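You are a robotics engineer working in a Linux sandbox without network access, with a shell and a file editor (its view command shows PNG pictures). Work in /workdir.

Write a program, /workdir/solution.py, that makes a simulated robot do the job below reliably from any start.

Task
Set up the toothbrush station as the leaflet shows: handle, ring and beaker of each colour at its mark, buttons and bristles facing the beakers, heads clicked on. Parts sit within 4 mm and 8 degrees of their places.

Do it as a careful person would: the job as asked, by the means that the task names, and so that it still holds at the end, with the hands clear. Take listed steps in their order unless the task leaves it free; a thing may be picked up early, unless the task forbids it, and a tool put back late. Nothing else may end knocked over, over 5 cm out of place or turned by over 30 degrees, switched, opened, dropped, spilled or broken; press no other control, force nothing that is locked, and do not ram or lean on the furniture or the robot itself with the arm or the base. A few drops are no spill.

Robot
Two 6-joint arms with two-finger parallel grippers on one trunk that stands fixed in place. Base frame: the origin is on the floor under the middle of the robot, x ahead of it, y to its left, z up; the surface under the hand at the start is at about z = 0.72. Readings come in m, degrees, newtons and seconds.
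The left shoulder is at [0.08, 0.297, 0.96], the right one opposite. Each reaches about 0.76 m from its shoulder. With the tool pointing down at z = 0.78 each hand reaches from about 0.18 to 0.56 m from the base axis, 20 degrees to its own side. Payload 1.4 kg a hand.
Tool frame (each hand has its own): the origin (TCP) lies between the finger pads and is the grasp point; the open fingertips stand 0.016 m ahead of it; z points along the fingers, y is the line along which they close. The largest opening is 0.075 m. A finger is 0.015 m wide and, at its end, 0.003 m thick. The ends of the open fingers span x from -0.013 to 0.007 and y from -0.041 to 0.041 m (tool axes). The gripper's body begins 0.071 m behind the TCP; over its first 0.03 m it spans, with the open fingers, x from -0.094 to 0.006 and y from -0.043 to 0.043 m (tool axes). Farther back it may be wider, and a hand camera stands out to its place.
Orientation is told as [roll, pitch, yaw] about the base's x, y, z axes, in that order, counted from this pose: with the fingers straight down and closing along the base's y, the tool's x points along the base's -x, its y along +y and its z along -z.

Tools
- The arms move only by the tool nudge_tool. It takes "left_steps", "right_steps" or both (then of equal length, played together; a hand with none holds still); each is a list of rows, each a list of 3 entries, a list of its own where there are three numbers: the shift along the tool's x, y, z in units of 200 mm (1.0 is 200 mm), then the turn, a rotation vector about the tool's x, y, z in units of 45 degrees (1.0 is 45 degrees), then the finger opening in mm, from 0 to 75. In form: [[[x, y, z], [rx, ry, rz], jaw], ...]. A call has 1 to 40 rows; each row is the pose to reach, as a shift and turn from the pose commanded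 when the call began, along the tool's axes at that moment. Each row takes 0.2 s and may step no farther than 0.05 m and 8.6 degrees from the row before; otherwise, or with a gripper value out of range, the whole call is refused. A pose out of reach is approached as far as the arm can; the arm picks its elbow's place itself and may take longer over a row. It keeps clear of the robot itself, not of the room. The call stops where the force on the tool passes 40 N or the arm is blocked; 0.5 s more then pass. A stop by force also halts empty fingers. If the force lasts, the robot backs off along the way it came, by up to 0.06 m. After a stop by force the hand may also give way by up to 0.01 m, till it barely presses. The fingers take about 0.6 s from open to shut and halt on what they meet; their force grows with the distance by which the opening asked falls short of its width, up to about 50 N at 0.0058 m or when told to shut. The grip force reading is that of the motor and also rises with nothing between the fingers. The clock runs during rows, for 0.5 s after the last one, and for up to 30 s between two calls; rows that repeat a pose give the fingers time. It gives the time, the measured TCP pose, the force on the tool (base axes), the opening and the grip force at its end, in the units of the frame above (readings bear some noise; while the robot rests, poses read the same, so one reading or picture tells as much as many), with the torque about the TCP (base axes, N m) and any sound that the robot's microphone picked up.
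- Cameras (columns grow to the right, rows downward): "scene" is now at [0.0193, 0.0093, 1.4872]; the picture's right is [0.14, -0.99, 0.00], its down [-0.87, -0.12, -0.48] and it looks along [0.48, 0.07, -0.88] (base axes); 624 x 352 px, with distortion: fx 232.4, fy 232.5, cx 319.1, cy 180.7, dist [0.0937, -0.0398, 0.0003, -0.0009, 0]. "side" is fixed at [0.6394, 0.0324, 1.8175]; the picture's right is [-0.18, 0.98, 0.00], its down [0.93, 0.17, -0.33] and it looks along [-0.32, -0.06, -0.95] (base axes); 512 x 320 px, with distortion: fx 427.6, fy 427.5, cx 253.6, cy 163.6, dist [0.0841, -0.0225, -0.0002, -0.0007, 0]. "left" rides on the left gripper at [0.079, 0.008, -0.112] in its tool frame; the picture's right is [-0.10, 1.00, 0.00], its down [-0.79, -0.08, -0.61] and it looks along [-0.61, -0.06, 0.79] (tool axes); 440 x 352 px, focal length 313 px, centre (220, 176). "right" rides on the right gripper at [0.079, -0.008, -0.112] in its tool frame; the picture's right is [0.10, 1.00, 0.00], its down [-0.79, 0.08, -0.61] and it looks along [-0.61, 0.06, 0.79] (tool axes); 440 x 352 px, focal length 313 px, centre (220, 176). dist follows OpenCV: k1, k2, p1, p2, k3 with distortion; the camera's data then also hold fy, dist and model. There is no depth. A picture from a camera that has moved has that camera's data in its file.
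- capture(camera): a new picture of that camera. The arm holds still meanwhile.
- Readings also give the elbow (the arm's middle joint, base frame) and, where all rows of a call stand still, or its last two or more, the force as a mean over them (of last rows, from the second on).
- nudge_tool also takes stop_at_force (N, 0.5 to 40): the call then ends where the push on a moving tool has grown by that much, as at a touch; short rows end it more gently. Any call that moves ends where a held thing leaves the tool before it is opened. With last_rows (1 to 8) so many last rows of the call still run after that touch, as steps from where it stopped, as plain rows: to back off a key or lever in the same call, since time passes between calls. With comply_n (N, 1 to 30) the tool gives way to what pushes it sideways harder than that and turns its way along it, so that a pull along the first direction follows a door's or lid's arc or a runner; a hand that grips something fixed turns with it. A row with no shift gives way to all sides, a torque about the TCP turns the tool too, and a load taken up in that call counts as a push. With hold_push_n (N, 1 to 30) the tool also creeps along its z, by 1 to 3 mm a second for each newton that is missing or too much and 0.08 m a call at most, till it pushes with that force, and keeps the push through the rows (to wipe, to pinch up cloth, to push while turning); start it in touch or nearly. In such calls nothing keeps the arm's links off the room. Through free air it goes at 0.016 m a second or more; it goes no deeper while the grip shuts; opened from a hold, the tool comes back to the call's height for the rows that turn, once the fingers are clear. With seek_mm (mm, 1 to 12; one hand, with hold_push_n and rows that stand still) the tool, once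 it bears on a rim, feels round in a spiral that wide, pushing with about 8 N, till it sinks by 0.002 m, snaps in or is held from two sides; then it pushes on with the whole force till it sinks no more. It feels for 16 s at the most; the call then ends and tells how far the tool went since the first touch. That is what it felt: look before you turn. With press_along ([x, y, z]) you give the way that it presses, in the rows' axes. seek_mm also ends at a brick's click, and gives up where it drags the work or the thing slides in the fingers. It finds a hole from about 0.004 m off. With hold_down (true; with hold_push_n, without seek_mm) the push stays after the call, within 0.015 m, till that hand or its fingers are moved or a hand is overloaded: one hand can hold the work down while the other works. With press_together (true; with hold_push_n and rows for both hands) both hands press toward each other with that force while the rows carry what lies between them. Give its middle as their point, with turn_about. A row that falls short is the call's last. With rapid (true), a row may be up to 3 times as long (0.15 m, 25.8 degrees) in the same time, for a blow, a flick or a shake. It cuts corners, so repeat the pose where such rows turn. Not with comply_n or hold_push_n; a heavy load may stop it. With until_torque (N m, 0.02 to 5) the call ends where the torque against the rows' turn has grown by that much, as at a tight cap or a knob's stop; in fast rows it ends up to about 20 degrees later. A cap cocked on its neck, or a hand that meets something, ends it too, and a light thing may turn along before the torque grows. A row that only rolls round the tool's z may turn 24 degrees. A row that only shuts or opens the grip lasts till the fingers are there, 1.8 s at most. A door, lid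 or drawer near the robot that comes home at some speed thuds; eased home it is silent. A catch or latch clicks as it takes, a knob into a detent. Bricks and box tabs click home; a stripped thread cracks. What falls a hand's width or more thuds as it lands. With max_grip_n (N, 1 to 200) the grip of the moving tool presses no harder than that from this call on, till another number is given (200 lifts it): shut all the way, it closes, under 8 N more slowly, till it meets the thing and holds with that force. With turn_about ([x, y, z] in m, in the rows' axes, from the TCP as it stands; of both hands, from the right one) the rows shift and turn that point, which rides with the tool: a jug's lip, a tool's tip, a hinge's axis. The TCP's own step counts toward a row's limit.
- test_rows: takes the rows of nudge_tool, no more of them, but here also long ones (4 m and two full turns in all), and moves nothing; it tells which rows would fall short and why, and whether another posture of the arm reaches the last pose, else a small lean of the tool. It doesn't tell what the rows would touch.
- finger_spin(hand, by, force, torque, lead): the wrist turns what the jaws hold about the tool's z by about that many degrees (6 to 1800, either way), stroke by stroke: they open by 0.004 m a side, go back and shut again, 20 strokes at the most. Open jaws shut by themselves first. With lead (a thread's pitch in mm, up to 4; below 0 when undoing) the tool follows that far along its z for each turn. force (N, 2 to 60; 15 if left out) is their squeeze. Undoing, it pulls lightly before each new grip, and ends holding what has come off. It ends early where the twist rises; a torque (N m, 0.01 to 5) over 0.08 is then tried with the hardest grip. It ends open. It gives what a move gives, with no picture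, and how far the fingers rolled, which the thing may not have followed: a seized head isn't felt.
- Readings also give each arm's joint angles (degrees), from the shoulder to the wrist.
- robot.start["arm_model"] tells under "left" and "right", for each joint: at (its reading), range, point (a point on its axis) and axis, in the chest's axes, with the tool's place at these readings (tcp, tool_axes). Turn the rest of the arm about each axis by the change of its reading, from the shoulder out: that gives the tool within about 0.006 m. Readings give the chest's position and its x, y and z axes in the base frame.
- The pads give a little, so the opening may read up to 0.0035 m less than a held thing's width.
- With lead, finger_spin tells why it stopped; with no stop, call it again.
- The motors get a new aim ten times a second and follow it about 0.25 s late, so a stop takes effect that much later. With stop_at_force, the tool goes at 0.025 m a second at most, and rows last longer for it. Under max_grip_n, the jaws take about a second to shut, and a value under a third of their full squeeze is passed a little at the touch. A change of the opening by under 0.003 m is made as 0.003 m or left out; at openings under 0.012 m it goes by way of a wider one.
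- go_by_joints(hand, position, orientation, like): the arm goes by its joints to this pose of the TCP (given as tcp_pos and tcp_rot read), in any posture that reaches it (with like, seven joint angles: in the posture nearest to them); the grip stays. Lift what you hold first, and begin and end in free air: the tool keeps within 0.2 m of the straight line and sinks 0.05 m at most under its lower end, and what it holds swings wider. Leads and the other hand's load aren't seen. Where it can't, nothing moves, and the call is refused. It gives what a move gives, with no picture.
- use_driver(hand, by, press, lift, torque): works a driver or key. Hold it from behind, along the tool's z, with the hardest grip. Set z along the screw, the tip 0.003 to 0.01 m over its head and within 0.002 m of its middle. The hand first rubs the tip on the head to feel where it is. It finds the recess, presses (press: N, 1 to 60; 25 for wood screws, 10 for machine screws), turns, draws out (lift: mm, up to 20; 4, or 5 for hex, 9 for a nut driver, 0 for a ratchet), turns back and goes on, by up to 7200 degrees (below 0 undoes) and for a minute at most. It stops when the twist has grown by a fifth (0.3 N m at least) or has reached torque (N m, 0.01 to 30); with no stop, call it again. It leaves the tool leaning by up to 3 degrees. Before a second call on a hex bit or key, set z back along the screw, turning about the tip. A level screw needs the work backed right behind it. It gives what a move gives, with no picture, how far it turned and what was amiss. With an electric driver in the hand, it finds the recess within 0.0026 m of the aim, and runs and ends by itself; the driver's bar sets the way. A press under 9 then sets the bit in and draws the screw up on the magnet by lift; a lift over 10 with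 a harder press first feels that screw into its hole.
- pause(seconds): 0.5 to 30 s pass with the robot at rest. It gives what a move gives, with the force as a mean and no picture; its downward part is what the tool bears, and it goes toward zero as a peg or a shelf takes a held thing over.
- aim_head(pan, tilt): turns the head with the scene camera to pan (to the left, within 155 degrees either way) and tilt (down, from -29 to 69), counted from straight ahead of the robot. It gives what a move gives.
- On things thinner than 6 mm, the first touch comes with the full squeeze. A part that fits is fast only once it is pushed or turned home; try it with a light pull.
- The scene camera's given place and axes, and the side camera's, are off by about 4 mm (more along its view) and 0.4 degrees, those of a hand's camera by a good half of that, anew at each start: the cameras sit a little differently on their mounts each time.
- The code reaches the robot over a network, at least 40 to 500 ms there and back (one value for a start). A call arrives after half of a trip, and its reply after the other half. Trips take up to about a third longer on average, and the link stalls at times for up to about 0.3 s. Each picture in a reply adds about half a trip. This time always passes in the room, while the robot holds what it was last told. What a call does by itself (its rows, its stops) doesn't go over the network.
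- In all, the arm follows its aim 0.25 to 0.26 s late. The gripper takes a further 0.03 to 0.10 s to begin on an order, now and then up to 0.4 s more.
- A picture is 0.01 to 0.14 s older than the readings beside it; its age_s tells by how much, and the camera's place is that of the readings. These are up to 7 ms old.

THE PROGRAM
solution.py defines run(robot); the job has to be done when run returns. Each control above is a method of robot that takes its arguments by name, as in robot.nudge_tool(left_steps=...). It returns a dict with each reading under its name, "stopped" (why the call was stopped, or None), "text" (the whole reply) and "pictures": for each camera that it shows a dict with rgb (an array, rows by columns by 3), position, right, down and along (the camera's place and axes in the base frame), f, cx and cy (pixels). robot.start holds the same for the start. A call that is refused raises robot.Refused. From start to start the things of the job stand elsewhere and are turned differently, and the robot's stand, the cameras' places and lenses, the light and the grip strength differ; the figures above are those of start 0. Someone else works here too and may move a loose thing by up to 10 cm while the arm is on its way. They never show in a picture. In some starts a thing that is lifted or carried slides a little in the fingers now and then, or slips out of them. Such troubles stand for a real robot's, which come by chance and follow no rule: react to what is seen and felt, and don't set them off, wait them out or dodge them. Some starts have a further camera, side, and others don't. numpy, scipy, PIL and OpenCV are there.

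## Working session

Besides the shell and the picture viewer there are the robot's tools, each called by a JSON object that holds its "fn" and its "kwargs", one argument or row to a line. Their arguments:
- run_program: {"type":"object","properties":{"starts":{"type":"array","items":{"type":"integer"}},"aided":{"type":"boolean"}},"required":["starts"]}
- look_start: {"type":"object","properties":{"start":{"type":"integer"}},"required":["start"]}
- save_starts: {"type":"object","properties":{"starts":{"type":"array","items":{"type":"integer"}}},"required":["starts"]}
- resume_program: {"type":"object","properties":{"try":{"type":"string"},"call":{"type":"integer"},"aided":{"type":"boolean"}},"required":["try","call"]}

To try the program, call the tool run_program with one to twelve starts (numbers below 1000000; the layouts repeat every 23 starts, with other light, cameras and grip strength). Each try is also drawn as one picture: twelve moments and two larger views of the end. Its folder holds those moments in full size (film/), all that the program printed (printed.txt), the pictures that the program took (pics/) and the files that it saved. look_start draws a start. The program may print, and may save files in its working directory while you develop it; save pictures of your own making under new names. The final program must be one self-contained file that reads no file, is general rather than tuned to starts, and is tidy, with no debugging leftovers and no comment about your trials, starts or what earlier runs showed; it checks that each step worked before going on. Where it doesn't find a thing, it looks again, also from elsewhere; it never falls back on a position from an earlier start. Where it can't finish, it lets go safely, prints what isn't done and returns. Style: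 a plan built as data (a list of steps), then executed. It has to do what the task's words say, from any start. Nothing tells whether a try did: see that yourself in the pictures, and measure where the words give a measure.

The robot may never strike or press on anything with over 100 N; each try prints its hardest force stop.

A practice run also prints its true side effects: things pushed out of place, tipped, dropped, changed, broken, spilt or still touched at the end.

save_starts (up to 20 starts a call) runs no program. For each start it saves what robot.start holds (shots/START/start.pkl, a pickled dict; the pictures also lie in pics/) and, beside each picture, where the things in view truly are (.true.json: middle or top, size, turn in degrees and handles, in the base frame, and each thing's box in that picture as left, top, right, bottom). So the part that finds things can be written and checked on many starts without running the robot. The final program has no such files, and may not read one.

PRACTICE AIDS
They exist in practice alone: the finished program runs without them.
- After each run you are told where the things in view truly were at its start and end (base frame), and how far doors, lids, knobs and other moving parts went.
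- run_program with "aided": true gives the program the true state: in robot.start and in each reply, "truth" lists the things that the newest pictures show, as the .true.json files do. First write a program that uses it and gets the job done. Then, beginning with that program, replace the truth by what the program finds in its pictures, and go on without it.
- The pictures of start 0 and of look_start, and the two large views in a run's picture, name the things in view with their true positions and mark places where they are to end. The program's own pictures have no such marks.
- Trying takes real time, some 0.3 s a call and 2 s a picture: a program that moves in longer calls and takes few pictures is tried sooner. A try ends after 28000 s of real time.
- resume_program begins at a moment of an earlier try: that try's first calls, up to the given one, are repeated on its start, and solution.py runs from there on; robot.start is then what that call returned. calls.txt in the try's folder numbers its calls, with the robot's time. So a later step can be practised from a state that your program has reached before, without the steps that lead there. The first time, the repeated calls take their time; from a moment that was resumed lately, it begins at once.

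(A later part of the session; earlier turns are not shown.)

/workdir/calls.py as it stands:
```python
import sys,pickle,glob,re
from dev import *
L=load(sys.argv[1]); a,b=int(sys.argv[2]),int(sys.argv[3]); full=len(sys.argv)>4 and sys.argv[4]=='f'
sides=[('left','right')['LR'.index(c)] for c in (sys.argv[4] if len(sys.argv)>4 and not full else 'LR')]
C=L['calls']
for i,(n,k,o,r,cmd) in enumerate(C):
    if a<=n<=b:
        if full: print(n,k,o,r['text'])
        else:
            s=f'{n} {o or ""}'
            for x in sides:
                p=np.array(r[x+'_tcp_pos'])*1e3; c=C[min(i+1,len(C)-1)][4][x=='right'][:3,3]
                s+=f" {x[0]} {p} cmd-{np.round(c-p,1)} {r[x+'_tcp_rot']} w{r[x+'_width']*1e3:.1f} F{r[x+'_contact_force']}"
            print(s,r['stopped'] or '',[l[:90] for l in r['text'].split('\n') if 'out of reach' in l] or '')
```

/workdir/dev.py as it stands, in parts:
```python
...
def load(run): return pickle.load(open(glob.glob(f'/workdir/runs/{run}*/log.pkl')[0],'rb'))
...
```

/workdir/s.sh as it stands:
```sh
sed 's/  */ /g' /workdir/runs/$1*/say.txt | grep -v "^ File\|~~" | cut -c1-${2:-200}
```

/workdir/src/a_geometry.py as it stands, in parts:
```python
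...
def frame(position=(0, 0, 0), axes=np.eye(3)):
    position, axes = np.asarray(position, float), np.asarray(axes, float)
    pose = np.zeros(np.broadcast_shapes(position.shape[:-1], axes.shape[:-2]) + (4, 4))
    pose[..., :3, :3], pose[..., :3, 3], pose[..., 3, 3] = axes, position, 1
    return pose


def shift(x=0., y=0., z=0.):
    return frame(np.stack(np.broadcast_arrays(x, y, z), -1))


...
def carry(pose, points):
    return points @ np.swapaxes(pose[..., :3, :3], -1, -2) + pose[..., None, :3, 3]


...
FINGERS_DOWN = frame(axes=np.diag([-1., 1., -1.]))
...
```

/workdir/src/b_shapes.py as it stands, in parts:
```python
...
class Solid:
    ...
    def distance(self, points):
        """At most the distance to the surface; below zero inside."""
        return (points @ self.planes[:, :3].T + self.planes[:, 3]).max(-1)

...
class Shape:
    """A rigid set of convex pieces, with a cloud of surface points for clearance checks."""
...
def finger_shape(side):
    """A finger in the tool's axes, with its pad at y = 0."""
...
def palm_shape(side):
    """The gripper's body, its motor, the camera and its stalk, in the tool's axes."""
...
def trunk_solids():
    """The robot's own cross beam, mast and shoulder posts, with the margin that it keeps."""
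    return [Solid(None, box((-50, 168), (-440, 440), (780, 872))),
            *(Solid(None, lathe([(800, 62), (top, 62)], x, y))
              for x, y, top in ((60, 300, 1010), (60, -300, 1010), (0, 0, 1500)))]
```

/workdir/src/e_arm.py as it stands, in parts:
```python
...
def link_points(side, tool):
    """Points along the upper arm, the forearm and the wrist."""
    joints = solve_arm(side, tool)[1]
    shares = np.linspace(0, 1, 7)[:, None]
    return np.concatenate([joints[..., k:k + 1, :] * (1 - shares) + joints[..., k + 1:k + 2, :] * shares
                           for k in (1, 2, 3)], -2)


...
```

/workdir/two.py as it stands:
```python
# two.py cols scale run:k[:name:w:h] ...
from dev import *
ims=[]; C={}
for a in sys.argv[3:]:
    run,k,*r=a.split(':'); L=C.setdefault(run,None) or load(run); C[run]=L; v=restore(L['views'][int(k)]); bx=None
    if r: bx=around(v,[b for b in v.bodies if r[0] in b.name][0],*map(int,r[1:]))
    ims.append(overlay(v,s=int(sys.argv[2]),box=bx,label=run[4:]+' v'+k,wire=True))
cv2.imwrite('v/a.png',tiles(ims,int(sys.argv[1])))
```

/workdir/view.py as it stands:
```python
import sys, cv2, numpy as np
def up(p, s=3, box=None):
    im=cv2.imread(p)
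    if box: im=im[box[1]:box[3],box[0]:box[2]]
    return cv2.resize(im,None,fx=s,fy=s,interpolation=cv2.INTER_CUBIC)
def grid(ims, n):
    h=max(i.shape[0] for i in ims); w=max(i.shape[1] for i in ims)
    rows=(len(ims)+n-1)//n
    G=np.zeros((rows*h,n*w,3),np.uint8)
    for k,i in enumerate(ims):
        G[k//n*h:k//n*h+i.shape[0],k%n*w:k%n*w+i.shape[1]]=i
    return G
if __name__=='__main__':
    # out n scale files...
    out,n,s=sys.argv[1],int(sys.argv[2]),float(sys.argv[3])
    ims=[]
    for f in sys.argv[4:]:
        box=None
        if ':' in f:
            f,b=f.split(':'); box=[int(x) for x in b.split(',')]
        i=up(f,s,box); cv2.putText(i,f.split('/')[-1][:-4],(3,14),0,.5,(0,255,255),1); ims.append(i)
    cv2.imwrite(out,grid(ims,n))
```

View /workdir/v/a.png

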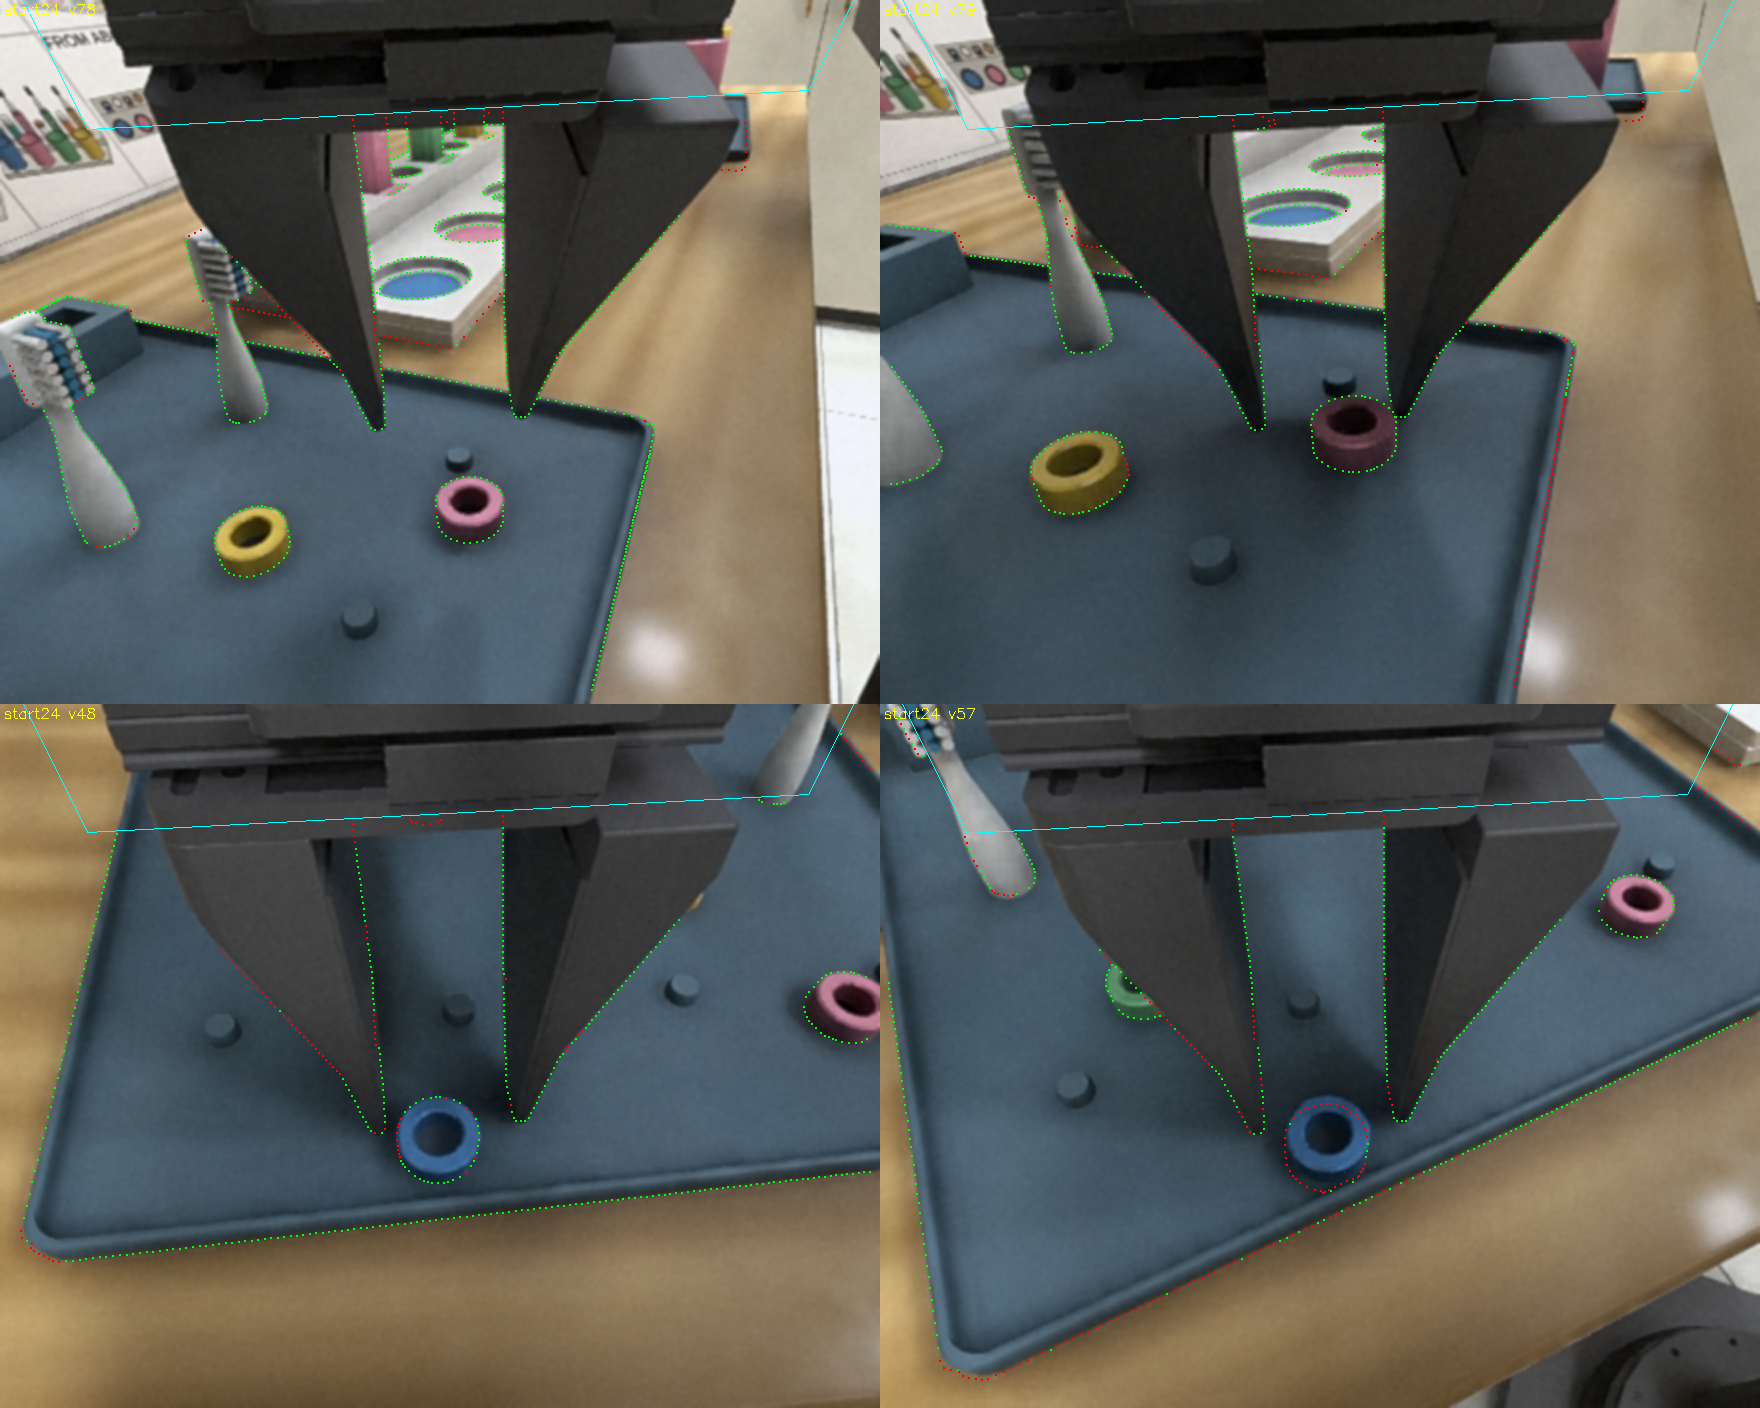

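```bash
cd /workdir; f() { sh s.sh 023_start$1 190 | sed -n "/== set in the $2/,/== set in the $3/p" | grep -v "above\|vantage" | awk '!/peck/ || ++n%4==1' | cut -c1-${5:-150} | head -${4:-30}; }; f 42 "green ring 0" "green ring 1"; python3 calls.py 023_start42 205 213 L;  f 29 "green ring 0" "green ring 2"; f 26 "blue ring 0" "blue ring 1"; f 30 "green ring 0" "green ring 1"; f 38 "green ring 0" "green ring 1"
```

```text
== set in the green ring 0 442s
 grasp 2.4 20 97.55909144368484 350.0
 #203 v65 L: left tray n172 0.75 x7 d2.8; green ring n33 0.97 x0 d0.2
 #206 v66 L: green ring n39 0.92 x0 d0.3
 miss [-0.2 0.2 -0.4] width 18.0 18.2
 #210 v67 L: green ring n37 0.86 x1 d0.2
 #212 v68 R: base n165 0.99 x1 d0.5; blue handle n33 0.88 x0 d0.1; pink handle n48 0.88 x0 d0.2; green handle n75 0.79 x0 d0.1; yellow handle n49 0.67
 #213 STOPPED stopped in row 25 (left hand): the held thing left the tool; the commanded pose is now the measured one
! set in the green ring the green ring slipped out of the fingers #213
== set in the green ring 1 472s
205  l [312.  505.8 748.3] cmd-[-0.4  1.4  0.6] [3.1, -23.2, -4.4] w30.8 F[-1.2, -1.0, 1.2]  
207  l [311.8 507.7 748.5] cmd-[-0.4  0.9  0.2] [3.2, -23.2, -4.3] w30.8 F[-1.3, -0.6, -0.3]  
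208 {'max_grip_n': 25} l [311.8 507.6 748.5] cmd-[-0.4  1.   0.2] [3.2, -23.2, -4.3] w18.0 F[-0.6, -0.6, 0.2]  
209  l [308.4 503.1 773.5] cmd-[3.3 5.3 5.4] [2.0, -22.5, -3.9] w18.0 F[0.4, 0.0, -3.5]  
211  l [308.4 503.1 773.5] cmd-[3.3 5.3 5.4] [2.1, -22.5, -3.9] w18.0 F[0.3, -0.9, -3.1]  
213  l [323.7 167.6 896.5] cmd-[ 0.3 -1.  -0.4] [-0.6, -22.2, 10.3] w0.0 F[-1.9, 2.4, -0.9] stopped in row 25 (left hand): the held thing left the tool; the commanded pose is now the measured one 
== set in the green ring 0 504s
 draw out -43.629831826259434 32.0 [ 7. -12.1 0. ]
 #230 v70 L: base n168 0.77 x1 d0.8; left tray n216 0.50 x2/n199 0.84 x8 d11.4; green ring n32 0.62 x1/n31 0.61 x0 d1.4
 #233 v71 L: base n138 0.83 x1 d0.6; green ring MISS n31 0.23 x1/n31 0.52 x0 d1.0
 #237 v72 L: green ring n30 0.80 x3 d9.1
 grasp 2.4 44 426.2653822455567 -40.0
 #239 v73 L: left tray n172 0.62 x2/n171 0.56 x3 d10.9; green ring n26 0.69 x0/n26 0.73 x0 d1.0
 #242 v74 L: green ring n32 0.62 x3/n16 0.12 x1 d4.7
 miss [-3.5 2.7 0.8] width 23.0 18.2
! set in the green ring the fingers missed the green ring #246
== set in the green ring 1 550s
 #249 v75 L: 
 found green ring [348.6 396.2 723.6] -91 err [-6.4 4.2 -1.4]
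 grasp 2.4 28 441.14390554135 0.0
 #251 v76 L: left tray n132 0.67 x2/n144 0.74 x2 d6.5; green ring n31 0.97 x1 d1.6
 #254 v77 L: green ring n35 0.83 x1 d1.0
 miss [-0.7 -0.6 -1.1] width 21.1 18.2
 #258 v78 L: green ring n37 0.92 x2 d1.3
 #260 v79 R: base n175 0.98 x3 d2.2; blue handle n27 0.78 x0 d0.1; pink handle n33 0.97 x0 d0.2; green handle n51 0.78 x1 d0.3; yellow handle n46 0.61
 #262 v80 L: base n219 0.99 x3 d1.4; blue handle n14 1.00 x0 d0.1; pink handle n93 0.89 x0 d0.2; green handle n93 0.85 x0 d0.3; yellow handle n103 0.8
 #265 v81 L: pink handle n40 0.75 x4 d1.5; green handle n103 0.92 x4 d0.5; yellow handle n117 0.85 x0 d0.3; green ring n36 0.97 x0 d0.3
 #266 v82 R: base n166 0.99 x0 d0.1; blue handle MISS n26 0.38 x0/n26 0.38 x0 d0.1; pink handle n31 0.65 x0/n34 0.88 x0 d0.1; green handle n50 0.82 x1
 #270 v83 R: base n165 0.98 x0 d0.1; blue handle MISS n23 0.35 x0/n23 0.35 x0 d0.2; pink handle n31 0.87 x1 d0.4; green handle n45 0.80 x0 d0.1; yello
 peck [0. 0.] -> [1.7 6.5 8.1] [ 1.4 -1.7 2.3]
 push 2 [ 0.2 -0.8 -1. ] [-0.2 -0.1 0. ] [-2.7 1.7 2.4]
 #281 v84 R: base n164 0.99 x0 d0.2; blue handle MISS n26 0.38 x0/n27 0.37 x0 d0.2; pink handle n34 0.76 x0 d0.3; green handle n40 0.68 x1/n41 0.71 x1
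 #282 v85 L: base n129 0.98 x0 d0.2; pink handle n83 0.84 x0 d0.5; green handle n98 0.82 x0 d0.3; yellow handle n117 0.88 x1 d0.3; green ring n17 0.82
 left [ 0.1 0.9 -0.6] rot [0.1 0. 0.1]
== set in the yellow ring 0 633s
 grasp 2.4 36 85.24631724483851 0.0
== set in the blue ring 0 353s
 grasp 2.4 4 87.31891696233315 110.00000000000001
 #155 v48 L: left tray n196 0.47 x2/n199 0.81 x1 d4.3; blue ring n37 0.84 x2 d1.4
 #158 v49 L: blue ring n33 1.00 x1 d0.9
 miss [-1. 0.4 -0.1] width 17.7 18.2
 #162 v50 L: blue ring n40 1.00 x1 d1.0
 #164 v51 R: blue handle n72 0.96 x3 d0.9; pink handle n45 0.73 x0 d0.3
! set in the blue ring the left hand has no clear way #165
== set in the blue ring 1 385s
== set in the green ring 0 643s
 grasp 2.4 28 92.91349848546629 330.0
 #252 v76 L: left tray n201 0.65 x1/n201 0.70 x0 d1.2; green ring n31 0.97 x1 d0.9
 #255 v77 L: green ring n32 0.94 x0 d0.1
 miss [-0.9 -0.5 -2.4] width 16.8 18.2
 #259 v78 L: green ring n35 0.94 x1 d1.1
 #261 v79 R: base n163 0.99 x2 d1.3; blue handle n62 0.89 x0 d0.2; pink handle n76 0.93 x0 d0.1; green handle n84 0.92 x0 d0.3; yellow handle n59 0.93
 #263 v80 L: base n179 0.98 x1 d0.8; pink handle n68 0.96 x1 d0.7; green handle n96 0.97 x1 d0.3; yellow handle n93 0.74 x0 d0.2; green ring n32 0.94 
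 #266 v81 L: pink handle MISS n19 0.53 x0/n19 0.53 x0 d0.1; green handle n99 0.86 x2 d0.9; yellow handle n112 0.77 x0 d0.3; green ring n35 0.97 x0 d0.
 #267 v82 R: base n163 0.99 x0 d0.0; blue handle n62 0.94 x0 d0.2; pink handle n76 0.89 x0 d0.3; green handle n84 0.93 x0 d0.2; yellow handle n61 0.95
 #271 v83 R: base n163 1.00 x0 d0.1; blue handle n62 0.94 x0 d0.2; pink handle n76 0.91 x0 d0.2; green handle n81 0.95 x4 d0.5; yellow handle n61 0.90
 peck [0. 0.] -> [2.9 3.9 4.5] [0. 0. 0.1]
 push 2 [1.1 2.4 4.4] [ 0.8 -0.1 -30.2] [-0.2 0.4 1.6]
 push 4 [1.3 2.7 3.9] [ 0.8 -0.3 -30.2] [-1.7 1.8 3.2]
 push 7 [1.6 3.1 3.3] [ 1.1 -0.2 -30.2] [-0.4 0.2 7.4]
! set in the green ring the green ring does not go home #278
== set in the green ring 1 714s
== set in the green ring 0 580s
 grasp 2.4 36 154.87940616897416 -70.0
 #222 v69 L: left tray n142 0.96 x8 d2.6; green ring n36 0.92 x0 d0.6
 #225 v70 L: green ring n43 0.84 x2 d0.9
 miss [-1.1 -3.6 0. ] width 17.0 18.2
 #229 v71 L: green ring n31 1.00 x3 d0.8
 #231 v72 R: base n201 1.00 x1 d1.1; blue handle n30 0.70 x0 d0.2; pink handle n41 0.93 x0 d0.1; green handle n75 0.83 x1 d0.4; yellow handle n45 0.78
 #233 v73 L: blue handle n13 1.00 x0 d0.2; pink handle n76 0.92 x3 d1.5; green handle n108 0.97 x1 d0.3; yellow handle n117 0.88 x2 d0.8; green ring n
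 #236 v74 L: pink handle n42 0.67 x2/n41 0.73 x1 d0.9; green handle n91 0.75 x2 d0.7; yellow handle n118 0.76 x1 d0.3; green ring n32 0.81 x0 d0.3
 #237 v75 R: base n205 1.00 x0 d0.2; blue handle n31 0.84 x2 d0.5; pink handle n41 0.95 x0 d0.1; green handle n74 0.91 x1 d0.3; yellow handle n44 0.73
 #241 v76 R: base n206 1.00 x0 d0.2; blue handle n31 0.84 x1 d0.5; pink handle n41 0.98 x0 d0.2; green handle MISS n74 0.41 x1/n73 0.70 x3 d0.7; yello
 peck [0. 0.] -> [ 2.9 8.7 26.5] [0.4 0. 5.2]
 #254 v77 R: base n206 1.00 x0 d0.1; blue handle n31 0.84 x2 d0.5; pink handle n41 0.88 x0 d0.2; green handle n74 0.72 x5 d0.3; yellow handle n45 0.80
 peck [-1.3 0. ] -> [ 5.5 10.6 26.6] [-0.4 -0.6 5.1]
 #267 v78 R: base n206 0.99 x1 d0.4; blue handle n31 0.81 x1 d0.4; pink handle n41 0.93 x1 d0.2; green handle n74 0.42 x1/n73 0.85 x4 d0.7; yellow han
 peck [1.3 1.5] -> [ 4.6 8.2 26.3] [-2.3 1.4 4.6]
! set in the green ring the green ring does not go in #276
== set in the green ring 1 753s
```

```bash
cd /workdir; rm -f v/a.png; python3 two.py 4 3 "023_start42:66:green ring:75:60" "023_start42:67:green ring:75:60" "023_start29:70:green ring:75:60" "023_start29:74:green ring:75:60" "023_start30:78:green ring:75:60" "023_start30:83:green ring:75:60" "023_start38:71:green ring:75:60" "023_start38:76:green ring:75:60" "023_start26:50:blue ring:75:60" "023_start24:70:blue ring:75:60" "023_start24:75:blue ring:75:60" "023_start38:75:green ring:75:60"; sh s.sh 023_start30 400 | grep "#271"; sh s.sh 023_start38 400 | grep "#241"; python3 calls.py 023_start26 160 165
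```

```text
 #271 v83 R: base n163 1.00 x0 d0.1; blue handle n62 0.94 x0 d0.2; pink handle n76 0.91 x0 d0.2; green handle n81 0.95 x4 d0.5; yellow handle n61 0.90 x0 d0.2; green ring MISS n15 0.00 x0/n12 1.00 x3 d5.4
 #241 v76 R: base n206 1.00 x0 d0.2; blue handle n31 0.84 x1 d0.5; pink handle n41 0.98 x0 d0.2; green handle MISS n74 0.41 x1/n73 0.70 x3 d0.7; yellow handle n44 0.73 x0 d0.1
160 {'max_grip_n': 25} l [404.  419.2 742.1] cmd-[ 0.1  0.9 -0.2] [-2.2, -3.2, -1.8] w17.7 F[0.5, 0.2, -0.1] r [ 408.8 -181.7  854.4] cmd-[-0.7 -0.3 -0. ] [-1.3, -34.0, 67.3] w75.0 F[-0.6, 0.7, -0.3]  
161  l [403.  419.6 769.1] cmd-[2.  0.5 3.5] [-2.3, -2.8, -1.6] w17.7 F[-2.9, -2.4, 0.1] r [ 408.8 -181.7  854.4] cmd-[-0.7 -0.3 -0. ] [-1.3, -34.0, 67.3] w75.0 F[-1.4, -0.3, 0.4]  
163  l [403.5 419.1 769.5] cmd-[1.5 1.  3.1] [-2.3, -2.9, -1.7] w17.7 F[0.2, -0.2, -0.9] r [426.   73.4 927. ] cmd-[ 0.9  0.2 -1.1] [-2.1, -50.2, 51.5] w75.0 F[-1.9, -1.6, 0.2]  
165  l [403.8 419.1 769.7] cmd-[1.2 1.  2.9] [-2.3, -2.9, -1.7] w17.7 F[0.4, 0.8, -0.3] r [ 329.  -398.2 1029.4] cmd-[ 0.  -0.6  1. ] [-2.0, -24.3, -6.7] w75.0 F[-0.3, 0.3, -1.2]  Traceback (most recent call last):
  File "/workdir/two.py", line 7, in <module>
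    ims.append(overlay(v,s=int(sys.argv[2]),box=bx,label=run[4:]+' v'+k,wire=True))
               ~~~~~~~^^^^^^^^^^^^^^^^^^^^^^^^^^^^^^^^^^^^^^^^^^^^^^^^^^^^^^^^^^^^
  File "/workdir/dev.py", line 39, in overlay
    im=np.ascontiguousarray(im); cv2.putText(im,label,(3,14),0,.5,(0,255,255),1); return im
                                 ~~~~~~~~~~~^^^^^^^^^^^^^^^^^^^^^^^^^^^^^^^^^^^^
cv2.error: OpenCV(4.12.0) :-1: error: (-5:Bad argument) in function 'putText'
> Overload resolution failed:
>  - Layout of the output array img is incompatible with cv::Mat
>  - Expected Ptr<cv::UMat> for argument 'img'
```

View /workdir/v/a.png

```text
The path /workdir/v/a.png does not exist. Please provide a valid path.
```

```bash
cd /workdir; rm -f v/a.png; python3 two.py 4 3 "023_start42:66:green ring:75:60" "023_start42:67:green ring:75:60" "023_start29:70:green ring:75:60" "023_start29:74:green ring:75:60" "023_start30:78:green ring:75:60" "023_start30:83:green ring:75:60" "023_start38:71:green ring:75:60" "023_start38:76:green ring:75:60" "023_start26:50:blue ring:75:60" "023_start24:70:blue ring:75:60" "023_start38:75:green ring:75:60"
```

```text
(no output)
```

View /workdir/v/a.png

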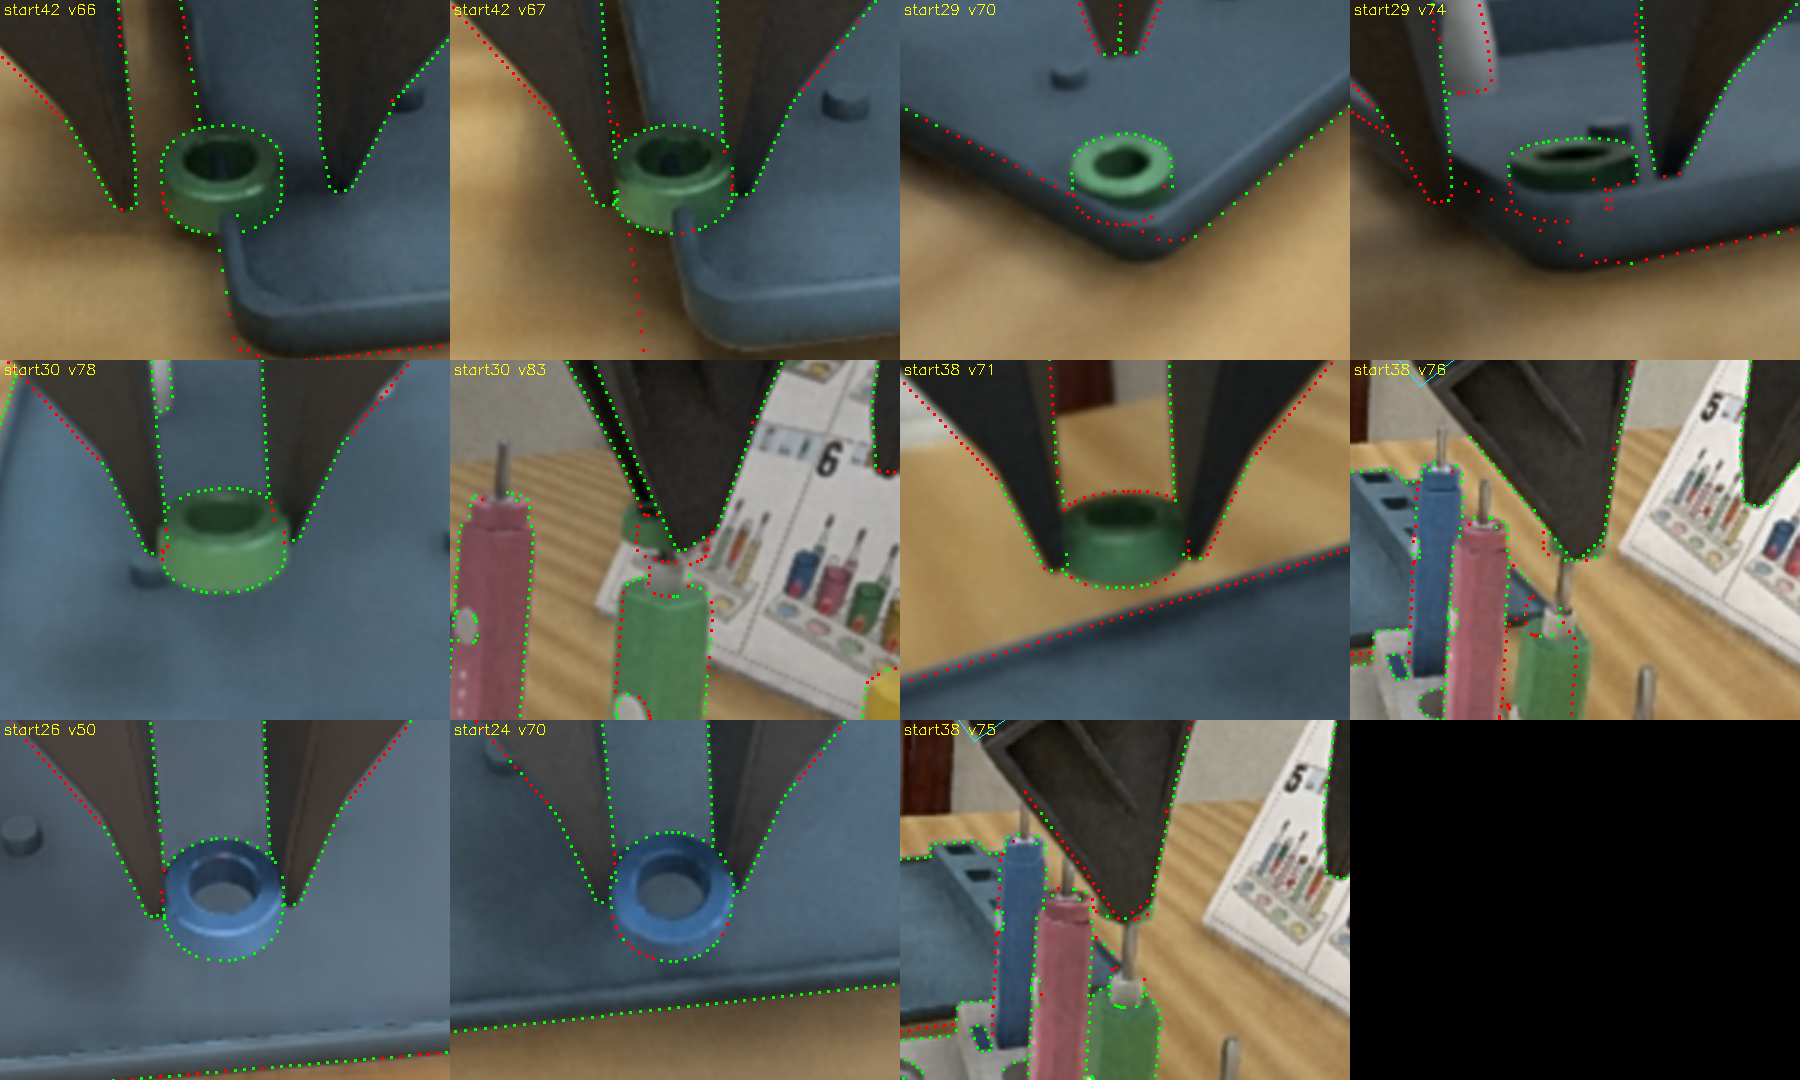

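```bash
cd /workdir; cat > t32.py <<'E'
from dev import *
rows=pickle.load(open('short.pkl','rb'))
def rd(r,s): return frame(np.array(r[s+'_tcp_pos'])*1e3,Rotation.from_euler('xyz',r[s+'_tcp_rot'],degrees=True).as_matrix())@FINGERS_DOWN
def pieces(r,s):
    side=1 if s=='left' else -1; T=rd(r,s); w=r[s+'_width']*1e3; out={}
    for n,so in zip(('body','motor','cam','stalk'),palm_shape(side).solids): out[n]=carry(T,Shape([so],2.).cloud)
    for sg in(1,-1): out['f%d'%sg]=carry(T@shift(0,sg*w/2),finger_shape(sg).cloud)
    P=link_points(side,T); out['upper']=P[:7]; out['fore']=P[7:14]; out['wrist']=P[14:]
    return out
seen=set()
for run,n,side,why,l,r in rows:
    key=(run,side,why[0],tuple(np.round(np.array(r[side+'_tcp_pos'])*50)))
    if key in seen: continue
    seen.add(key)
    if 'other' in why[0]:
        A,B=pieces(r,side),pieces(r,'left' if side=='right' else 'right')
        d=sorted((cdist(a,b).min(),x,y) for x,a in A.items() for y,b in B.items()); print(run[9:],n,'other',[(round(v),x,y) for v,x,y in d[:5]])
    elif 'body' in why[0]:
        A=pieces(r,side); d=sorted((so.distance(a).min(),x,i) for x,a in A.items() for i,so in enumerate(trunk_solids())); print(run[9:],n,'body',[(round(v),x,y) for v,x,y in d[:4] if x!='upper'], 'cam',A['cam'].min(0))
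E
python3 t32.py; python3 - <<'E'
import pickle
T=pickle.load(open('/workdir/runs/013_start1/tests.pkl','rb'))
for t in [t for t in T if 'every' not in t[3]][:5]: print(t[3][:600]); print('--')
E
```

```text
7 265 body [(13, 'cam', 1), (36, 'stalk', 1), (41, 'f-1', 0)] cam [  71.47  259.6  1023.48]
24 161 body [(21, 'cam', 1), (41, 'f-1', 0), (42, 'stalk', 1)] cam [  66.63  316.51 1031.05]
24 303 body [(24, 'cam', 1), (45, 'body', 1), (46, 'stalk', 1)] cam [  59.87  277.26 1034.  ]
24 325 body [(23, 'cam', 1), (38, 'body', 1), (40, 'f1', 1)] cam [  50.61  268.7  1032.85]
24 327 body [(29, 'cam', 1), (34, 'body', 1), (34, 'f1', 1)] cam [  46.96  272.   1038.74]
24 475 other [(48, 'body', 'f1'), (59, 'motor', 'body'), (59, 'body', 'body'), (64, 'body', 'f-1'), (66, 'f-1', 'f1')]
24 550 body [(-13, 'cam', 0), (6, 'stalk', 0), (60, 'body', 0)] cam [136.82  98.93 857.17]
24 557 body [(-13, 'cam', 0), (5, 'stalk', 0), (64, 'body', 0)] cam [141.09  47.88 855.05]
24 583 body [(-14, 'cam', 0), (5, 'stalk', 0), (63, 'body', 0)] cam [138.48  17.91 855.72]
24 615 body [(-12, 'cam', 0), (-5, 'stalk', 0), (62, 'motor', 0)] cam [ 155.79 -102.44  830.25]
24 627 body [(-11, 'cam', 0), (-4, 'stalk', 0), (63, 'motor', 0)] cam [ 156.61 -100.92  831.39]
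24 647 body [(-14, 'cam', 0), (4, 'stalk', 0), (65, 'motor', 0)] cam [ 139.57 -138.89  854.69]
25 462 other [(44, 'body', 'f1'), (60, 'f-1', 'f1'), (61, 'motor', 'body'), (64, 'body', 'body'), (65, 'body', 'f-1')]
25 500 other [(64, 'body', 'f1'), (71, 'body', 'body'), (75, 'motor', 'body'), (78, 'motor', 'f1'), (86, 'f-1', 'f1')]
25 801 body [(-13, 'cam', 0), (3, 'stalk', 0), (69, 'motor', 0)] cam [147.13  51.47 854.25]
25 1634 body [(-13, 'cam', 0), (4, 'stalk', 0), (71, 'motor', 0)] cam [ 154.82 -186.54  851.89]
29 412 other [(42, 'body', 'body'), (48, 'motor', 'body'), (57, 'body', 'f-1'), (60, 'f1', 'f-1'), (61, 'body', 'f1')]
29 666 body [(-14, 'cam', 0), (2, 'stalk', 0), (69, 'motor', 0)] cam [ 154.   -200.52  848.75]
37 295 other [(40, 'body', 'f1'), (43, 'body', 'body'), (54, 'motor', 'f1'), (58, 'motor', 'body'), (61, 'f-1', 'f1')]
37 350 other [(74, 'body', 'f1'), (80, 'motor', 'body'), (83, 'motor', 'f1'), (95, 'f-1', 'f1'), (102, 'body', 'body')]
38 543 body [(8, 'cam', 2), (31, 'stalk', 2), (44, 'f-1', 0)] cam [  75.28 -324.3  1018.15]
38 590 body [(16, 'cam', 2), (39, 'stalk', 2), (47, 'f1', 0)] cam [  64.4  -295.92 1026.36]
38 664 body [(16, 'cam', 2), (38, 'stalk', 2), (47, 'f1', 0)] cam [  73.58 -322.47 1025.92]
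38 906 body [(16, 'cam', 2), (39, 'stalk', 2), (47, 'f1', 0)] cam [  73.02 -323.95 1026.37]
42 217 body [(7, 'cam', 1), (30, 'stalk', 1), (47, 'body', 1)] cam [  81.92  288.13 1017.25]
42 267 body [(15, 'cam', 1), (37, 'stalk', 1), (49, 'f1', 0)] cam [  63.97  263.49 1024.51]
42 291 body [(21, 'cam', 1), (43, 'stalk', 1), (50, 'body', 1)] cam [  68.94  293.18 1030.86]
42 385 body [(12, 'cam', 1), (35, 'stalk', 1), (51, 'f1', 0)] cam [  68.72  274.51 1022.08]
42 409 body [(14, 'cam', 1), (37, 'stalk', 1), (51, 'body', 1)] cam [  69.32  303.77 1023.88]
45 413 other [(71, 'motor', 'body'), (74, 'motor', 'f-1'), (80, 'body', 'f-1'), (94, 'stalk', 'f-1'), (95, 'body', 'body')]
45 421 other [(74, 'motor', 'body'), (76, 'motor', 'f-1'), (81, 'body', 'f-1'), (96, 'stalk', 'f-1'), (97, 'body', 'body')]
45 434 other [(63, 'body', 'f-1'), (66, 'body', 'body'), (71, 'motor', 'body'), (78, 'motor', 'f-1'), (88, 'stalk', 'f-1')]
45 476 other [(66, 'f-1', 'body'), (67, 'body', 'body'), (72, 'body', 'motor'), (80, 'f-1', 'motor'), (87, 'f-1', 'stalk')]
left hand would fall short: row 22, 23, 24, 25, 26, 27, 28, 29, 30, 31 (row 22: the arm would meet the robot's body; short by 0.003 m and 0.0 degrees; no clear posture reaches the last pose from here; it does with the tool turned by [-19.0, 22.0, -7.0] degrees about the base axes)
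--
left hand would fall short: row 10, 11, 12, 13, 14, 15, 16, 17, 18, 19, 20, 21, 22, 23, 24, 25, 26, 27, 28, 29, 30 (row 10: the arm would meet the robot's body; short by 0.038 m and 4.0 degrees; no clear posture reaches the last pose from here)
--
right hand would fall short: row 30 (row 30: the arm would meet the robot's body; short by 0.009 m and 0.0 degrees; no clear posture reaches the last pose from here)
--
left hand would fall short: row 29, 30 (row 29: the arm would meet the robot's body; short by 0.009 m and 0.0 degrees; no clear posture reaches the last pose from here; it does with the tool turned by [-10.0, 3.0, -11.0] degrees about the base axes)
--
left hand would fall short: row 24, 25, 26, 27 (row 24: the arm would meet the robot's body; short by 0.011 m and 0.0 degrees; no clear posture reaches the last pose from here; it does with the tool turned by [1.0, 14.0, -6.0] degrees about the base axes)
--
```

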